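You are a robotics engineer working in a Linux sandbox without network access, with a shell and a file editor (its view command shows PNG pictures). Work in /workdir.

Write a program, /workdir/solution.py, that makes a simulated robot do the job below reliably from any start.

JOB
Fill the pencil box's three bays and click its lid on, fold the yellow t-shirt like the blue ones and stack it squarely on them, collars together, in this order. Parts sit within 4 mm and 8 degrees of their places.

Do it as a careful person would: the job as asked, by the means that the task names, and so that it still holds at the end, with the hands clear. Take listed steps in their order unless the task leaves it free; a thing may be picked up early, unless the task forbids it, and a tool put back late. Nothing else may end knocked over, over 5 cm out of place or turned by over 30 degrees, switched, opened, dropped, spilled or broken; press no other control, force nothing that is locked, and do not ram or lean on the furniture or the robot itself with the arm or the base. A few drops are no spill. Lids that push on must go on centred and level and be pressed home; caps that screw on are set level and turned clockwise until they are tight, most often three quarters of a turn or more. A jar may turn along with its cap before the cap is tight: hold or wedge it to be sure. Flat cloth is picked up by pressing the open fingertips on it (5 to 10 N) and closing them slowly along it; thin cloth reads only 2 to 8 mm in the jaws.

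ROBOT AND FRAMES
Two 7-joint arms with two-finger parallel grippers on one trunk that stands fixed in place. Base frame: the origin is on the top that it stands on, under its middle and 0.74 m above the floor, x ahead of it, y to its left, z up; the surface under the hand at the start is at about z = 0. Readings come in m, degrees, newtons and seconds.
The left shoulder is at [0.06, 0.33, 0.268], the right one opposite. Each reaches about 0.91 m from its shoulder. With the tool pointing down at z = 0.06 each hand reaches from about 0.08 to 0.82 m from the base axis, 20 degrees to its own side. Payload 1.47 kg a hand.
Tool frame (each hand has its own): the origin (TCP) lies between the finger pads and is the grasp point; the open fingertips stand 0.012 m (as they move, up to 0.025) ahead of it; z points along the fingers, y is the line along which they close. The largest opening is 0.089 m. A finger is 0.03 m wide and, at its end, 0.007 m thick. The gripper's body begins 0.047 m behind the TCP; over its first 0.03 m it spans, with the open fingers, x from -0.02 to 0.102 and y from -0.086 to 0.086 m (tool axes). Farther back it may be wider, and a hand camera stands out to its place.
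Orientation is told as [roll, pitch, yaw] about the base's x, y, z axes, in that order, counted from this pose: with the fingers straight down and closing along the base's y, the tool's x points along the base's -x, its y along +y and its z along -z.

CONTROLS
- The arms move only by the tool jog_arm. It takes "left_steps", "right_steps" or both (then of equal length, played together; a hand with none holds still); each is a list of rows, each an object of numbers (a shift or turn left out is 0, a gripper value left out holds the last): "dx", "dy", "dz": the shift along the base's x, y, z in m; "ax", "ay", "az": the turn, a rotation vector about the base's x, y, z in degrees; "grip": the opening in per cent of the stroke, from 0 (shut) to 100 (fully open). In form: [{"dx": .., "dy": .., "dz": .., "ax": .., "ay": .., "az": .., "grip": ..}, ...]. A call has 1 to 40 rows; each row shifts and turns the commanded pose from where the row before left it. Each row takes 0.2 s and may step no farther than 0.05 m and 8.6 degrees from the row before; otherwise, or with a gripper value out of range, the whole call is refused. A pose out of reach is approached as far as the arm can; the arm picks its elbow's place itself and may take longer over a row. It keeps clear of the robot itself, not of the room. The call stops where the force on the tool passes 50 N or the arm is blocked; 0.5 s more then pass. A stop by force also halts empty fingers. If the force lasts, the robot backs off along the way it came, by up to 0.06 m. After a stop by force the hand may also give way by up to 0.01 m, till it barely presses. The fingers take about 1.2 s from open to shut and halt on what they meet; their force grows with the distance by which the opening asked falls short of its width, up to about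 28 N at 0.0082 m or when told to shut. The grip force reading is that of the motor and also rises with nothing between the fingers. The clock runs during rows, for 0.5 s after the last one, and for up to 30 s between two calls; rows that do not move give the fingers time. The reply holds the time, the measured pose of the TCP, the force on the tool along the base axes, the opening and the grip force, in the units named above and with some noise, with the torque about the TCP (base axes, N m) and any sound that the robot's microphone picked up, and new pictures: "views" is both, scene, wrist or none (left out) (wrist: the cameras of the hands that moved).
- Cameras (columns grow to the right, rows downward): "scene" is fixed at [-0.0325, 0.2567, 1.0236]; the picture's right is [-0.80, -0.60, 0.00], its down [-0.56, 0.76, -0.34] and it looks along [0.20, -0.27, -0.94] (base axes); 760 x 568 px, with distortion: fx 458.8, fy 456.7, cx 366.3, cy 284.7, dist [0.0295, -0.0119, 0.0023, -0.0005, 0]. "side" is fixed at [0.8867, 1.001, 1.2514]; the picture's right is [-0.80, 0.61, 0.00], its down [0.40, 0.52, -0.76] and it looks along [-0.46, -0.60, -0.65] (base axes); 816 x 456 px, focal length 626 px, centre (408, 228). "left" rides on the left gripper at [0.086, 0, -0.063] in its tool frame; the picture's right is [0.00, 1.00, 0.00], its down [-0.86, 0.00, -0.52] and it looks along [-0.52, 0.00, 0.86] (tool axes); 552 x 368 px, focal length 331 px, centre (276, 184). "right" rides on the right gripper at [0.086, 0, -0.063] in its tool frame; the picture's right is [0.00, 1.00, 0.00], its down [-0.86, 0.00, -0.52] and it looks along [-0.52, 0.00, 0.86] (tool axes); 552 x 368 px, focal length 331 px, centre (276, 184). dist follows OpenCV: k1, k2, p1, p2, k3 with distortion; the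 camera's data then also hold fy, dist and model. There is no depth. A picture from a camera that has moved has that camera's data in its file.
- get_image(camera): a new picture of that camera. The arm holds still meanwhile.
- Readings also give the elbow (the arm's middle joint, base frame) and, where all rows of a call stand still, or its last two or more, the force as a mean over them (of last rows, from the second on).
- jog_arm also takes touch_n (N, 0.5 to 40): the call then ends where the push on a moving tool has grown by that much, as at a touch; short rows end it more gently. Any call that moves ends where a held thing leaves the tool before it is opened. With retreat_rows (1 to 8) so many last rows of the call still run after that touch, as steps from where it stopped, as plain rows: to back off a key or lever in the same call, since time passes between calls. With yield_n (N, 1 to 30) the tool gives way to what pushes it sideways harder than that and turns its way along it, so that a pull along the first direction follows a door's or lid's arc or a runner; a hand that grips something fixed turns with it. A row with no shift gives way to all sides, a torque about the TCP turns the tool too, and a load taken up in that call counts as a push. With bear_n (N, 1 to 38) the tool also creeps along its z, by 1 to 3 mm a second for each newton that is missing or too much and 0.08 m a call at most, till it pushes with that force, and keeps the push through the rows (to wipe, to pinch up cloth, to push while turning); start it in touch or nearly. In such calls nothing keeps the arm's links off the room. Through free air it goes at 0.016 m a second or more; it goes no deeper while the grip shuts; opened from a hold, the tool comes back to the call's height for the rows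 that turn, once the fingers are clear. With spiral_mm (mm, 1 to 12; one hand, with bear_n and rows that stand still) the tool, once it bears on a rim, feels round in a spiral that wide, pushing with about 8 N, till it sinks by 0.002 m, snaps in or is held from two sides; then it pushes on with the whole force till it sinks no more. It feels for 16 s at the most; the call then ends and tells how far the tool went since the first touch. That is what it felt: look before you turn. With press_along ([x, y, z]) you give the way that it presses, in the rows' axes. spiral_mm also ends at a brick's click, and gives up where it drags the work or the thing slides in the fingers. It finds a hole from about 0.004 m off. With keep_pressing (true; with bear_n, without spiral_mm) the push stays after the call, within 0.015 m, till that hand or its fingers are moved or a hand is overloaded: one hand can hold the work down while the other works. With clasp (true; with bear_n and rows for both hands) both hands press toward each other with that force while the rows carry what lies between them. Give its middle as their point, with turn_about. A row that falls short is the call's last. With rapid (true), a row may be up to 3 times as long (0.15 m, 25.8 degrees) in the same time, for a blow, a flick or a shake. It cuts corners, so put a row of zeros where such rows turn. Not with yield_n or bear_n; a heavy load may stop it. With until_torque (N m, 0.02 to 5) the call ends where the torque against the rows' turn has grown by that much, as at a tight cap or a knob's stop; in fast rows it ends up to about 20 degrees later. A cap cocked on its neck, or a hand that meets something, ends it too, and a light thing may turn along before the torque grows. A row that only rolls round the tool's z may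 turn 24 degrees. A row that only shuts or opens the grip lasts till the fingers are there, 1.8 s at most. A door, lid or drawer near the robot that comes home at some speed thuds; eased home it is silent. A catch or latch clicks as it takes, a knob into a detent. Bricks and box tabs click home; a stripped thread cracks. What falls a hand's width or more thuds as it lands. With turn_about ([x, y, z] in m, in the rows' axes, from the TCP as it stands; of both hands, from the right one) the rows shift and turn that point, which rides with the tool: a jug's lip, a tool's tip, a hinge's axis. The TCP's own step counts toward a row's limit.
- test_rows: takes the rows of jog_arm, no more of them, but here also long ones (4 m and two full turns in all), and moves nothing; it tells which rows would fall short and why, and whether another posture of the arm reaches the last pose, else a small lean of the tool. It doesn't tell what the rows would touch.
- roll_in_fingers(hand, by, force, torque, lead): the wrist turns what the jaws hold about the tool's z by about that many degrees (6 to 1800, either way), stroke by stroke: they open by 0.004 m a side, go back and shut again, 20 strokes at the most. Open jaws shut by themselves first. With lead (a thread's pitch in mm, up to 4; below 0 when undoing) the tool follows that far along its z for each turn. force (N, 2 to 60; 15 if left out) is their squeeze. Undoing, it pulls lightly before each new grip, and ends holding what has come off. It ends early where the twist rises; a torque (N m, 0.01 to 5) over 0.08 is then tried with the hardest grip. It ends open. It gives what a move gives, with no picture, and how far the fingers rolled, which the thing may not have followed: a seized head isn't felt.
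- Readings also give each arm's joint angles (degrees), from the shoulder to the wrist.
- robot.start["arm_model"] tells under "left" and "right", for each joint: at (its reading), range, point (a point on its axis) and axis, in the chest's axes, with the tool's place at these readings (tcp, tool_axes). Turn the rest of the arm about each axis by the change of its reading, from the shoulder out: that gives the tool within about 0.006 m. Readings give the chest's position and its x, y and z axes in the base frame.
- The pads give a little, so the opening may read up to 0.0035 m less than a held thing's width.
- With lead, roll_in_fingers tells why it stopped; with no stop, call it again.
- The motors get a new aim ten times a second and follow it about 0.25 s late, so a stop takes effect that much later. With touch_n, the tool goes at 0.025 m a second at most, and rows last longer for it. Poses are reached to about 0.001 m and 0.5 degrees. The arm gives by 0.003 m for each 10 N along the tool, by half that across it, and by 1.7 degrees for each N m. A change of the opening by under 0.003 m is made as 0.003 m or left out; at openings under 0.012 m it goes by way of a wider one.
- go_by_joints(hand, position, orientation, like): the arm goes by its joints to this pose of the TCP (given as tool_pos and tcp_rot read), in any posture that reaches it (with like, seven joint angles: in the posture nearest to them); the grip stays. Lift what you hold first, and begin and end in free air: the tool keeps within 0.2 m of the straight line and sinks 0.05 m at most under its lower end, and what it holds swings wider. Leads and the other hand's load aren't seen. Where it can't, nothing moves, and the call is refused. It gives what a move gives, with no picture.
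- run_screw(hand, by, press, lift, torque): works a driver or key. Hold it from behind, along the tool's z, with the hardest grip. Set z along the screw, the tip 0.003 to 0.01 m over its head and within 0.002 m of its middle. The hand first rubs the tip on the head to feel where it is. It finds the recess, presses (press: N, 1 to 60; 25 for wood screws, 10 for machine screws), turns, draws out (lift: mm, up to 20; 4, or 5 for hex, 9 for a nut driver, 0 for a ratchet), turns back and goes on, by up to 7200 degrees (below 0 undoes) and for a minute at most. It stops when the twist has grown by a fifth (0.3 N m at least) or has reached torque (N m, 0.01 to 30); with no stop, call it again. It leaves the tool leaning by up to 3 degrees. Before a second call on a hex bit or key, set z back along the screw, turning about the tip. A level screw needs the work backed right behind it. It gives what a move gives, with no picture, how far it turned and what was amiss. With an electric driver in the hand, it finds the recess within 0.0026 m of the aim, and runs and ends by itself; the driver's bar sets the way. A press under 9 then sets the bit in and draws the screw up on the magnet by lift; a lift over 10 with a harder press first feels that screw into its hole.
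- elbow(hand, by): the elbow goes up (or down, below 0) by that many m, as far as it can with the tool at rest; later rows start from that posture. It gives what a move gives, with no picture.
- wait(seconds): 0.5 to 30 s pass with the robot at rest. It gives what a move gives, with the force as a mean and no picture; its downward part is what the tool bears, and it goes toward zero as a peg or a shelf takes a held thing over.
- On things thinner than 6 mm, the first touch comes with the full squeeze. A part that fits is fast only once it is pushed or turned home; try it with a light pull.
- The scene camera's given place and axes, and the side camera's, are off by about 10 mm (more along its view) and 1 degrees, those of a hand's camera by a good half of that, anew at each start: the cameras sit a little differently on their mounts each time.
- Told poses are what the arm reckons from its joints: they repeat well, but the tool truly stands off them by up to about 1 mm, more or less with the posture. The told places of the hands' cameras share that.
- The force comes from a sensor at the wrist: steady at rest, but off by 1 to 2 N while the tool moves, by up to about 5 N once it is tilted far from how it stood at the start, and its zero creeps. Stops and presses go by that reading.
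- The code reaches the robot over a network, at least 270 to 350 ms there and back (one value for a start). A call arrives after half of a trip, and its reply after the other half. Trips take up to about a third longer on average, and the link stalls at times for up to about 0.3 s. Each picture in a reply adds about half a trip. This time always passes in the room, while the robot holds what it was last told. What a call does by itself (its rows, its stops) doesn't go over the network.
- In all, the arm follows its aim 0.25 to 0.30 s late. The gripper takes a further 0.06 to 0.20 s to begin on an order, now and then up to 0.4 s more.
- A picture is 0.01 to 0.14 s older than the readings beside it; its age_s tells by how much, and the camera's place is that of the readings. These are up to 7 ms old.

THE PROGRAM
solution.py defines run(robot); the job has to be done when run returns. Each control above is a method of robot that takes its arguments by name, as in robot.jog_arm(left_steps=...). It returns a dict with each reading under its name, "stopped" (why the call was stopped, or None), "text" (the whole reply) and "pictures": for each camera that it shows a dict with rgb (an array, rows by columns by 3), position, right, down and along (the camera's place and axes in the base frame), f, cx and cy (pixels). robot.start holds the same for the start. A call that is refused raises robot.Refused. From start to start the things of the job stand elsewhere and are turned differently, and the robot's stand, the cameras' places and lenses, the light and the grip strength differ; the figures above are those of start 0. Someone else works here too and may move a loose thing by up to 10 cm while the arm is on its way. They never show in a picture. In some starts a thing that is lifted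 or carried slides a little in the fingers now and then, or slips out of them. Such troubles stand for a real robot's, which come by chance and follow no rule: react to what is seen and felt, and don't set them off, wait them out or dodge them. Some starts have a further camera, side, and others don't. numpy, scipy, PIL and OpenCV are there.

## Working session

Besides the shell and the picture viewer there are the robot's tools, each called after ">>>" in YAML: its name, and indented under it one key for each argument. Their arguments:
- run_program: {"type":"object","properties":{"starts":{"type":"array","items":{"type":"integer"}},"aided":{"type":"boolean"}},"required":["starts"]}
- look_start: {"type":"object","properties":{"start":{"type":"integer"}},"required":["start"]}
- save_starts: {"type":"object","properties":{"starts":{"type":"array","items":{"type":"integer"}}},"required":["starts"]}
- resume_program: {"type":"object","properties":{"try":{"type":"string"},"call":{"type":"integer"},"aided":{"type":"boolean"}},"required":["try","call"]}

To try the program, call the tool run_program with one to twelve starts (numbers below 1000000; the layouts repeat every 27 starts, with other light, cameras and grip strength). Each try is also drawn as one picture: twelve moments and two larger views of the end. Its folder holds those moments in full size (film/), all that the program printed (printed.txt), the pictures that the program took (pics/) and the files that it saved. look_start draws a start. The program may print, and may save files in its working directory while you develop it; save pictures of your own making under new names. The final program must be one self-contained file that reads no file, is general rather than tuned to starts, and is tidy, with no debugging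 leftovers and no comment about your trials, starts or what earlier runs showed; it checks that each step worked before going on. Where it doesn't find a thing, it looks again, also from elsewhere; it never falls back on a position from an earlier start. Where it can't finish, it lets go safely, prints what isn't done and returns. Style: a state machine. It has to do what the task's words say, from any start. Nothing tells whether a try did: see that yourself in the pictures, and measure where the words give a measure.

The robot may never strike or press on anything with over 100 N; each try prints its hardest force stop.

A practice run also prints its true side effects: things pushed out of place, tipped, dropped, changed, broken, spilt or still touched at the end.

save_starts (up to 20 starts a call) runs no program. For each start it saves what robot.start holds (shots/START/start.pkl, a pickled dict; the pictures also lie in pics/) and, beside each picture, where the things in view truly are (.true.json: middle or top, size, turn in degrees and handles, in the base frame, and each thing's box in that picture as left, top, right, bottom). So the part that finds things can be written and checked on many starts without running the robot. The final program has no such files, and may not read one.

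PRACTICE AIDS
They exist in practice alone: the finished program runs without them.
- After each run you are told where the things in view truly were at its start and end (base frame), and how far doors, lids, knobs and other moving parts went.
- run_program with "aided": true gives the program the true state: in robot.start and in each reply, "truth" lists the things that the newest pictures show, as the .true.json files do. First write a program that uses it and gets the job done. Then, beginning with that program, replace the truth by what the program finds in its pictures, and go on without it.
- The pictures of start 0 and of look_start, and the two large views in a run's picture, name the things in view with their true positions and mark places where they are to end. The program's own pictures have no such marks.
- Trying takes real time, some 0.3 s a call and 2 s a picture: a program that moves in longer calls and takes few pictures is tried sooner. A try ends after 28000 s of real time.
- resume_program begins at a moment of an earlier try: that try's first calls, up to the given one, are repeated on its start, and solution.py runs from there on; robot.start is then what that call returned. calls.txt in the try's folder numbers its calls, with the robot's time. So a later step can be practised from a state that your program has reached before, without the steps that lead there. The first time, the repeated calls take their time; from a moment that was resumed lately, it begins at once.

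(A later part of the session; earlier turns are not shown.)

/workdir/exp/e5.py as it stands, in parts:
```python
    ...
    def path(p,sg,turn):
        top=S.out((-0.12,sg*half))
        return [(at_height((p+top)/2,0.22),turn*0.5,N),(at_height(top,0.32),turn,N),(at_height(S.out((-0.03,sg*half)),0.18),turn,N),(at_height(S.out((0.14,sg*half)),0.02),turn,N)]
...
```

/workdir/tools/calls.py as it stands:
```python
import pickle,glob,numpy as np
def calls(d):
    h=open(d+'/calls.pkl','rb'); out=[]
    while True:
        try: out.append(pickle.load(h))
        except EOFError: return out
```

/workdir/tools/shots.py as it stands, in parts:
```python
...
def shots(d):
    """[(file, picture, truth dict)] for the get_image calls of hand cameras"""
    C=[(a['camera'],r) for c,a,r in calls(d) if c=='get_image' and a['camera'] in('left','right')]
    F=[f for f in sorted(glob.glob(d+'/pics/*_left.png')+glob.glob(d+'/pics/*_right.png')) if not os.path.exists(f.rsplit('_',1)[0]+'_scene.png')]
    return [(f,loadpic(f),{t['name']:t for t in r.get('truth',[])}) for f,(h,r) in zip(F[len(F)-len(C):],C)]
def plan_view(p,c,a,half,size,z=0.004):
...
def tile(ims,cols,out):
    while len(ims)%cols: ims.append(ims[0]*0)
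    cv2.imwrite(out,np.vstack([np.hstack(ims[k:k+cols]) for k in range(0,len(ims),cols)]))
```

View /workdir/view/b.png

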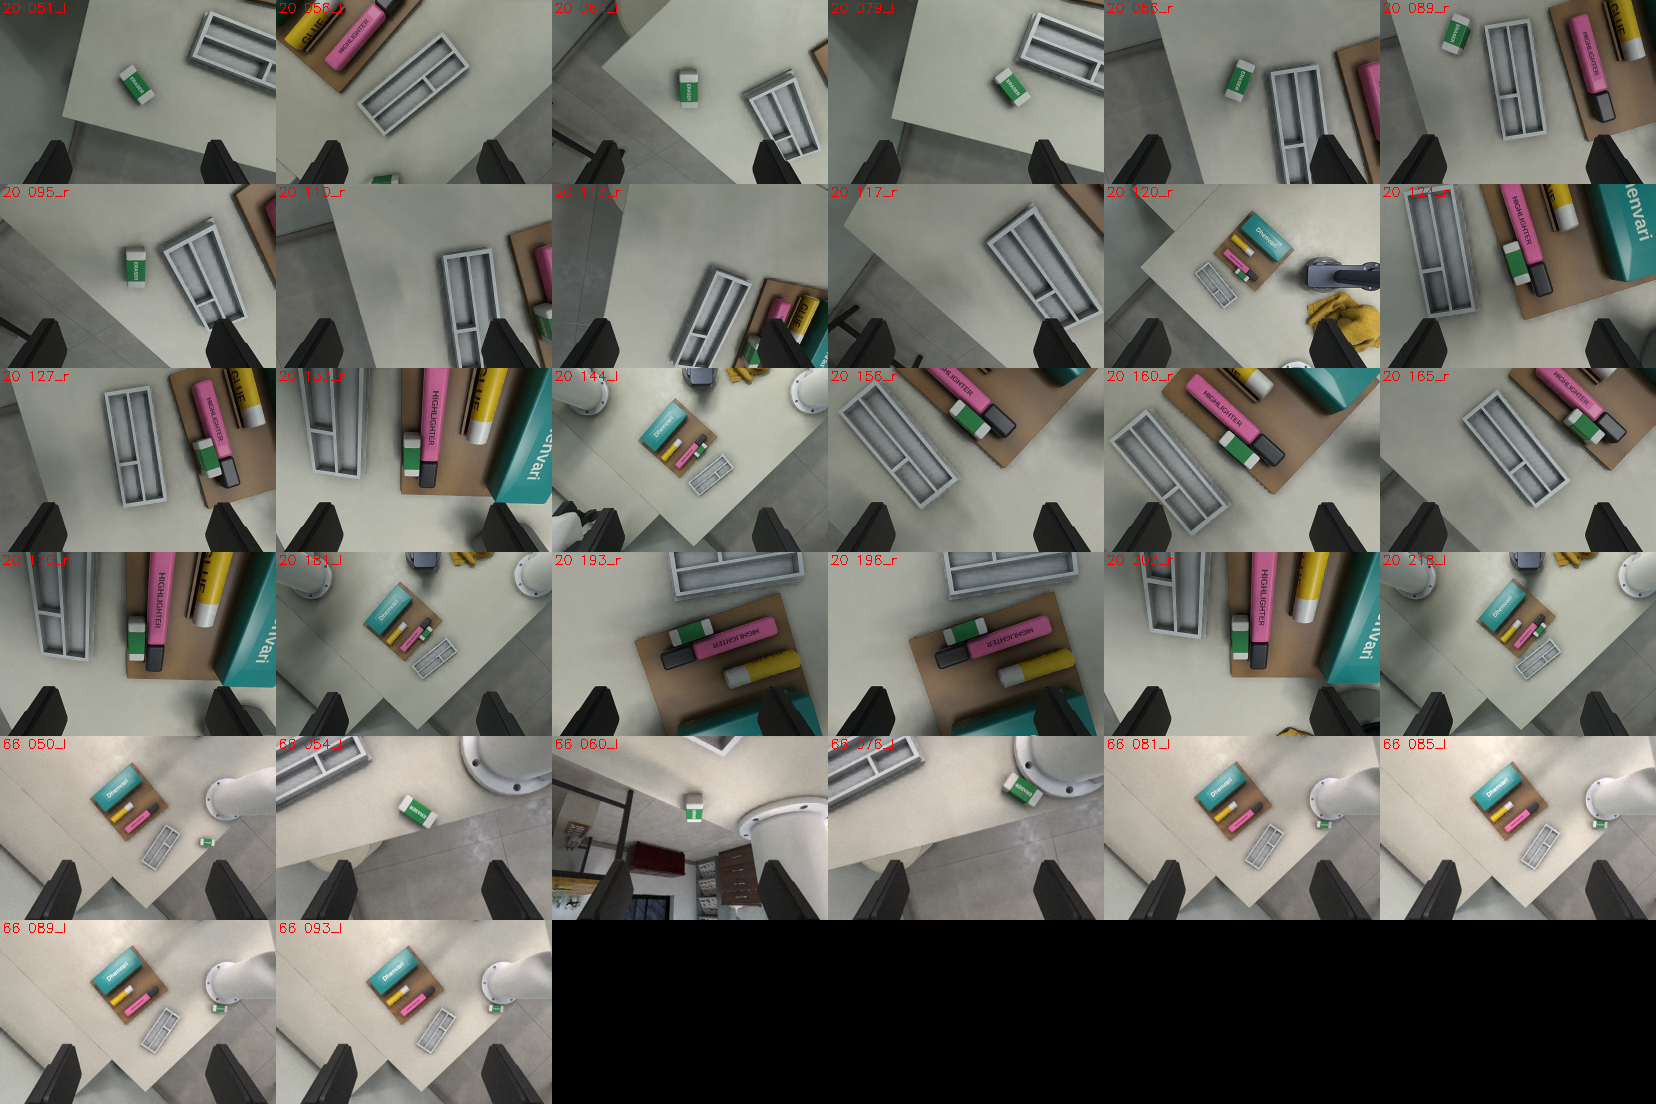

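```bash
cd /workdir && python3 - <<'E'
import sys; sys.path.insert(0,'tools')
from shots import *
from collections import Counter
W=Counter()
for d in sorted(glob.glob('runs/02[234]_start*')):
    for c,a,r in calls(d):
        for h in('left','right'):
            s=a.get(h+'_steps')
            if s and len(s)==3 and s[1]=={'grip':0.0} and s[2]=={}: W[round(r[h+'_gripper_width']*2000)/2]+=1
print(sorted(W.items()))
print([t for t in calls('runs/024_start20')[100][2]['truth'] if 'eraser' in t['name'] or 'glue' in t['name']])
ims=[]
for s in "18 19 24 25 57 62 67 64 70 65".split():
    d='runs/024_start'+s; S=shots(d); C=calls(d)
    n0=int(sorted(glob.glob(d+'/state_*_cover.pkl'))[0].split('state_')[1][:3])
    k=sum(c=='get_image' and a['camera']!='scene' for c,a,r in C[:n0])-1
    def crop(f,p,T,name):
        t=T[name]; return plan_view(p,np.array(t['centre'][:2]),np.radians(t['yaw']),0.05,160,t['centre'][2]+0.007)[0]
    g='small glue stick'
    first=min((x for x in S[:k] if g in x[2] and x[2][g]['centre'][2]>0.015 and x[2][g]['centre'][2]<0.017),key=lambda x:np.linalg.norm((np.array(x[1]['position'])-x[2][g]['centre'])*[5,5,1]))
    ims+=[crop(*first,g),crop(*S[k],g)]
tile(ims,10,'view/b.png')
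E
grep -h "^TOP" runs/02[234]_start*/log.txt | sort | uniq -c | tr '\n' ' '; grep -B14 -m1 "SETBACK" runs/024_start24/log.txt | cut -c1-120
```

```text
[(0.0, 5), (18.0, 34), (18.5, 9), (19.0, 43), (19.5, 18), (40.0, 1), (58.0, 34), (58.5, 1), (59.0, 1)]
[{'name': 'small glue stick', 'centre': [0.227, -0.081, 0.016], 'size': [0.076, 0.019, 0.019], 'yaw': 138.0, 'tilt': 11, 'foot_top_z': [0.004, 0.027]}, {'name': 'school eraser', 'centre': [0.228, 0.003, 0.016], 'size': [0.043, 0.019, 0.016], 'yaw': 139.0, 'tilt': 90, 'foot_top_z': [0.006, 0.025]}]
      1 TOP 0.0187       1 TOP 0.0188       2 TOP 0.0190      14 TOP 0.0191       9 TOP 0.0192       8 TOP 0.0193      14 TOP 0.0194       6 TOP 0.0195       6 TOP 0.0196       1 TOP 0.0197       2 TOP 0.0198       1 TOP 0.0207       1 TOP 0.0208       2 TOP 0.0220       1 TOP 0.0221       6 TOP 0.0222       4 TOP 0.0223       5 TOP 0.0224      10 TOP 0.0225       1 TOP 0.0226       1 TOP 0.0227       1 TOP 0.0228       1 TOP 0.0239       1 TOP 0.0241       1 TOP 0.0248       1 TOP 0.0249       1 TOP 0.0273       1 TOP 0.0281   #169 jog_arm real 1.0 (373) t=258.0  ('l', [0.161, -0.1012, 0.0642], [0.0, 0.0, 0.4], 0.0659)
  #170 jog_arm real 0.9 (374) t=259.1  ('l', [0.1614, -0.1027, 0.0659], [0.2, -0.1, 0.3], 0.0659)
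  #171 jog_arm real 2.3 (377) t=261.7  ('l', [0.1612, -0.1023, 0.0389], [0.1, -0.1, 0.3], 0.0659)
  #172 jog_arm real 3.0 (380) t=264.0  ('l', [0.1613, -0.1024, 0.0391], [0.2, 0.0, 0.8], 0.0579)
  #173 jog_arm real 3.8 (383) t=265.8  ('l', [0.1609, -0.1014, 0.1069], [-0.3, -0.1, 0.0], 0.0579)
  #174 jog_arm real 3.8 (387) t=268.4  ('l', [0.2365, 0.0464, 0.1076], [0.0, 0.0, -0.3], 0.0579)
  #175 jog_arm real 1.5 (389) t=269.4  ('l', [0.2358, 0.0475, 0.1072], [-0.1, -0.2, -0.3], 0.0579)
  #176 jog_arm real 1.4 (390) t=270.4  ('l', [0.2359, 0.0473, 0.1072], [0.0, -0.1, -0.3], 0.0579)
  #177 jog_arm real 1.8 (392) t=271.7  ('l', [0.2364, 0.0487, 0.108], [-0.1, 0.0, -0.3], 0.0579)
  #178 get_image real 1.1 (393) t=None 
  #179 jog_arm real 3.1 (396) t=273.7  ('l', [0.302, 0.1003, 0.0717], [-0.2, -0.5, -0.2], 0.0579)
  #180 jog_arm real 1.6 (398) t=274.7  ('l', [0.3025, 0.1006, 0.0615], [-0.1, 0.0, -0.1], 0.0579)
  #181 jog_arm real 2.9 (401) t=277.2 stopped in row 8 (left hand): the force on the tool changed by as much as was aske
  #182 jog_arm real 3.5 (404) t=279.9  ('l', [0.161, -0.102, 0.108], [0.0, 0.0, -0.2], 0.0579)
SETBACK cover the lid did not go into its place
```

View /workdir/view/b.png

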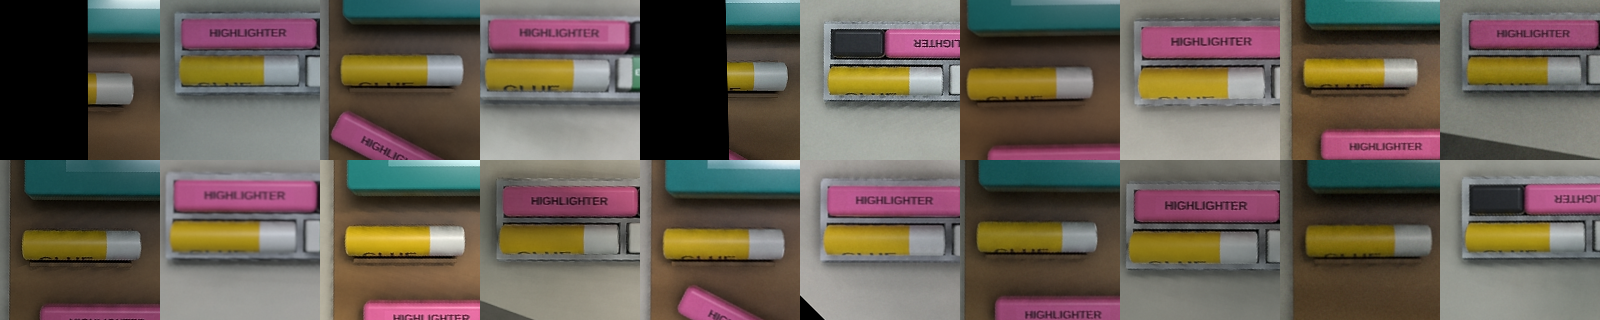

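```bash
cd /workdir && wc -l src/*.py && cat src/00_head.py src/05_things.py src/10_view.py
```

```text
    99 src/00_head.py
    50 src/05_things.py
   108 src/10_view.py
   518 src/20_arm.py
    57 src/22_look.py
   175 src/25_stroke.py
    77 src/30_room.py
   123 src/32_box.py
    53 src/34_items.py
   345 src/40_desk.py
   127 src/50_shape.py
    84 src/55_folds.py
   171 src/60_laundry.py
   169 src/70_job.py
  2156 total
"""Fill and close the pencil box, then fold the yellow t-shirt and stack it on the blue ones."""
from collections import Counter
from contextlib import suppress
from copy import copy
from functools import cached_property
from itertools import product

import cv2
import numpy as np
from scipy import ndimage, optimize
from scipy.spatial.transform import Rotation

HANDS = ("left", "right")
UP = np.array([0.0, 0.0, 1.0])
SQUARE = np.array([(-1, -1), (1, -1), (1, 1), (-1, 1)])


class Setback(Exception):
    """A step did not work out; the state machine decides what follows."""


class Refusal(Setback):
    """A move cannot be made, and nothing moved."""


# ---------------------------------------------------------------- geometry

def unit(v):
    v = np.asarray(v, float)
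    return v / max(np.linalg.norm(v), 1e-12)


def heading(angle):
    return np.array([np.cos(angle), np.sin(angle)])


def angle_of(v):
    return float(np.arctan2(v[1], v[0]))


def wrap(angle, period=2 * np.pi):
    return (angle + period / 2) % period - period / 2


def turn2(angle):
    c, s = np.cos(angle), np.sin(angle)
    return np.array([[c, -s], [s, c]])


def turn3(vector):
    return Rotation.from_rotvec(vector).as_matrix()


def at_height(xy, z):
    xy = np.asarray(xy, float)[..., :2]
    return np.concatenate([xy, np.broadcast_to(z, xy.shape[:-1])[..., None]], -1)


def tool_axes(camera_side, lean=(0.0, 0.0)):
    """Fingers down, the camera toward the angle camera_side, the fingertips tipped toward lean (radians)."""
    down = turn3(np.multiply.outer(camera_side, UP)) @ np.diag([1.0, -1.0, -1.0])
    return turn3(np.cross(at_height(lean, 0.0), UP)) @ down


def twist(start, end):
    """The rotation vector from one set of axes to another."""
    return Rotation.from_matrix(end @ np.swapaxes(start, -1, -2)).as_rotvec()


def steps_between(start, end, step, turn_step):
    shift = np.linalg.norm(end[0] - start[0], axis=-1).max()
    turn = np.linalg.norm(twist(start[1], end[1]), axis=-1).max()
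    return int(max(1, np.ceil(shift / step), np.ceil(turn / turn_step)))


def between(start, end, count):
    """Evenly spaced poses after start, up to and including end."""
    turn = twist(start[1], end[1])
    return [(start[0] + (end[0] - start[0]) * f, turn3(turn * f) @ start[1]) for f in np.arange(1, count + 1) / count]


def segment_distance(points, a, b):
    a, b = np.asarray(a, float), np.asarray(b, float)
    f = np.clip((points - a) @ (b - a) / max((b - a) @ (b - a), 1e-12), 0, 1)
    return np.linalg.norm(points - a - f[..., None] * (b - a), axis=-1)


class Place:
    """A position and a heading on the table."""

    def __init__(self, xy, angle):
        self.xy = np.array(xy[:2], float)
        self.angle = float(angle)

    def out(self, local):
        return self.xy + np.asarray(local, float) @ turn2(self.angle).T

    def into(self, points):
        return (np.asarray(points, float)[..., :2] - self.xy) @ turn2(self.angle)


# ---------------------------------------------------------------- the things of the job

class Item:
    """A rigid thing: its size, the stretch along it that has its colour, the middles of its plain ends, and how it is held."""

    def __init__(self, name, colour, size, band, ends, grip_height, rounding=0.001):
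        self.name, self.colour, self.band, self.ends, self.grip_height = name, colour, band, ends, grip_height
        (self.length, self.width, self.height), self.rounding = size, rounding
        self.span, self.turn, self.most_lean = self.width, 0.0, np.radians(27)

    def awkward_grips(self):
        """The same item as it may be held in a tight corner: low, with a steep lean, and also by its ends."""
        for span, turn in ((self.width, 0.0), (self.length, np.pi / 2)):
            if span < 0.08:
                twin = copy(self)
                twin.span, twin.turn, twin.most_lean, twin.grip_height = span, turn, np.radians(51), 0.003
                yield twin

    def footprint(self, place):
        return place.out(SQUARE * [self.length / 2, self.width / 2])

    def distance(self, place, points):
        return np.linalg.norm(np.maximum(np.abs(place.into(points)) - [self.length / 2, self.width / 2], 0), axis=-1)

    def coloured_outline(self, place, ground, eye):
        """Points round both ends of the coloured stretch, as far as they face the eye."""
        normals = heading(np.radians(np.arange(2.5, 360, 5))).T
        core = np.array([self.width, self.height]) / 2 - self.rounding
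        section = np.sign(normals) * core + normals * self.rounding + (0, ground + self.height / 2)
        along, across = place.into(eye)
        facing = (((across, eye[2]) - section) * normals).sum(1) > 0
        points = np.array([(x, *point) for x in self.band
                           for point in section[facing | (abs(x) >= self.length / 2 and along / x > 1)]])
        return at_height(place.out(points[:, :2]), points[:, 2])


ERASER = Item("eraser", "green", (0.042, 0.019, 0.016), (-0.012, 0.012), [-0.0165, 0.0165], 0.009)
GLUE = Item("glue stick", "glue", (0.075, 0.019, 0.019), (-0.0375, 0.0155), [0.027], 0.0062, 0.0095)
HIGHLIGHTER = Item("highlighter", "pink", (0.122, 0.019, 0.016), (-0.061, 0.0255), [0.044], 0.0098)
ITEMS = [ERASER, GLUE, HIGHLIGHTER]
LID = Item("lid", "teal", (0.141, 0.058, 0.026), (-0.0705, 0.0705), [], 0.011)
BOARD_SIZE, BOARD_HEIGHT = 0.17, 0.006

# The pencil box in its own frame: its heights, and each bay as (least x, least y, greatest x, greatest y).
RIM_HEIGHT, FLOOR_HEIGHT, CLOSED_HEIGHT = 0.014, 0.003, 0.029
BOX_HALF = np.array([0.0675, 0.0262])
BAYS = {"highlighter": (-0.0628, 0.0016, 0.0628, 0.0224), "eraser": (0.0184, -0.0224, 0.0628, -0.0016),
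        "glue stick": (-0.0628, -0.0224, 0.0143, -0.0016)}


# ---------------------------------------------------------------- pictures

# The hand camera in the tool frame: its place, and its right, down and along axes as columns.
CAMERA_PLACE = np.array([0.087, 0.0, -0.0634])
CAMERA_AXES = np.array([[0.0, -0.855, -0.5187], [1.0, 0.0, 0.0], [0.0, -0.5187, 0.855]])

# Colours after white balance: least hue, greatest hue, least saturation.
COLOURS = {"pink": (300, 350, 0.25), "wood": (17, 35.5, 0.18), "shirt": (35.5, 52, 0.36), "glue": (42, 64, 0.42),
           "green": (110, 166, 0.2), "teal": (166, 206, 0.24), "blue": (210, 234, 0.42)}


def picture_margin(pixels, leeway=0):
    """How far pixels of a hand camera lie inside the picture and, with some leeway, away from the open fingers."""
    across, row = np.abs(pixels[..., 0] - 276), pixels[..., 1]
    fingers = np.maximum(np.maximum(105 - across, 235 - row), across - 175 - (row - 235))
    return np.minimum(np.minimum(276 - across, 184 - np.abs(row - 184)), fingers + leeway)


class View:
    """A picture and the camera that took it. mounting corrects the camera's told turn and place."""

    def __init__(self, picture, mounting=np.zeros(6)):
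        self.picture, self.rgb = picture, picture["rgb"]
        told = np.array([picture["right"], picture["down"], picture["along"]], float).T
        self.axes = told @ turn3(mounting[:3])
        self.position = np.array(picture["position"]) + told @ mounting[3:]
        self.focal = np.array([picture["f"], picture.get("fy", picture["f"])])
        self.centre = np.array([picture["cx"], picture["cy"]]) - 0.5
        self.lens = np.array(picture.get("dist", np.zeros(5)), float)

    @cached_property
    def balanced(self):
        """The picture scaled so that the table is white."""
        colours = self.rgb[::4, ::4].reshape(-1, 3) + 1.0
        colours = colours[(colours.min(1) > 0.72 * colours.max(1)) & (colours.max(1) < 250)]
        colours = np.vstack([colours, [128, 128, 128]])
        white = np.median(colours[colours.sum(1) >= np.median(colours.sum(1))], 0)
        return (cv2.GaussianBlur(self.rgb.astype(np.float32), (0, 0), 0.7) / white).astype(np.float32)

    @cached_property
    def gray(self):
        return self.balanced.mean(2)

    def mask(self, colour):
        hue, saturation, value = cv2.split(cv2.cvtColor(self.balanced, cv2.COLOR_RGB2HSV))
        low, high, least = COLOURS[colour]
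        return ((hue > low) & (hue < high) & (saturation > least) & (saturation * value > 0.075)).astype(np.float32)

    def project(self, points):
        local = (np.asarray(points, float) - self.position) @ self.axes
        x, y = np.moveaxis(local[..., :2] / np.maximum(local[..., 2:], 1e-3), -1, 0)
        k1, k2, p1, p2, k3 = self.lens
        r2 = np.minimum(x * x + y * y, 1.5)
        gain = 1 + r2 * (k1 + r2 * (k2 + r2 * k3)) + np.clip(2 * (p1 * y + p2 * x), -0.1, 0.1)
        return np.stack([x * gain + p2 * r2, y * gain + p1 * r2], -1) * self.focal + self.centre

    def rays(self, pixels):
        flat = ((np.asarray(pixels, float) - self.centre) / self.focal).reshape(-1, 1, 2)
        flat = cv2.undistortPoints(flat, np.eye(3), self.lens).reshape(np.shape(pixels))
        return at_height(flat, 1.0) @ self.axes.T

    def on_plane(self, pixels, z=0.0):
        rays = self.rays(pixels)
        return (self.position + rays * (z - self.position[2]) / np.minimum(rays[..., 2:], -1e-3))[..., :2]

    def sample(self, image, points):
        """The image's values at a 2-D array of points in the room; zero outside the picture."""
        pixels = np.clip(self.project(points), -9, 9999).astype(np.float32)
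        return cv2.remap(image, pixels[..., 0], pixels[..., 1], cv2.INTER_LINEAR)

    def blobs(self, colour, z, near=None, within=0.0, step=0.002, gap=0.006):
        """Patches of a colour, as table points, biggest first; pieces closer than gap count as one."""
        points = grid_points(Place((0, 0), 0), 1.0, step) if near is None else grid_points(Place(near, 0), within, step)
        mask = self.sample(self.mask(colour), at_height(points, z)) > 0.5
        mask = cv2.morphologyEx(mask.astype(np.uint8), cv2.MORPH_OPEN, disc(0.0012 / step))
        count, labels = cv2.connectedComponents(cv2.dilate(mask, disc(gap / 2 / step)))
        labels *= mask
        sizes = np.bincount(labels.ravel(), minlength=count)[1:]
        return [points[labels == k + 1] for k in np.argsort(-sizes)[:6]]


def disc(radius):
    return cv2.getStructuringElement(cv2.MORPH_ELLIPSE, (2 * max(int(round(radius)), 1) + 1,) * 2)


def grid_points(place, half, step):
    """A grid of table points round a place: x runs along the columns and y along the rows."""
    x, y = (np.arange(-round(h / step), round(h / step) + 1) * step for h in np.broadcast_to(half, 2))
    return place.out(np.stack(np.meshgrid(x, y), -1))


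def extents(points, angle, trim=0.5):
    """The middle and the size of the points' bounds along an angle; trim per cent at each side don't count."""
    low, high = np.percentile(Place((0, 0), angle).into(points), [trim, 100 - trim], axis=0)
    return Place(turn2(angle) @ (low + high) / 2, angle), (high - low) / (1 - trim / 50)


def rectangle(points, trim=0.5):
    """The smallest rectangle round the points: its place, headed along its longer side, and its size."""
    few = points[::1 + len(points) // 4000]
    angles = np.radians(np.arange(0, 90, 3.0))
    for spread in (3, 0):
        best = min(angles, key=lambda a: extents(few, a, trim)[1].prod())
        angles = best + np.radians(np.linspace(-spread, spread, 25))
    size = extents(points, best, trim)[1]
    return extents(points, best + np.pi / 2 * (size[1] > size[0]), trim)
```

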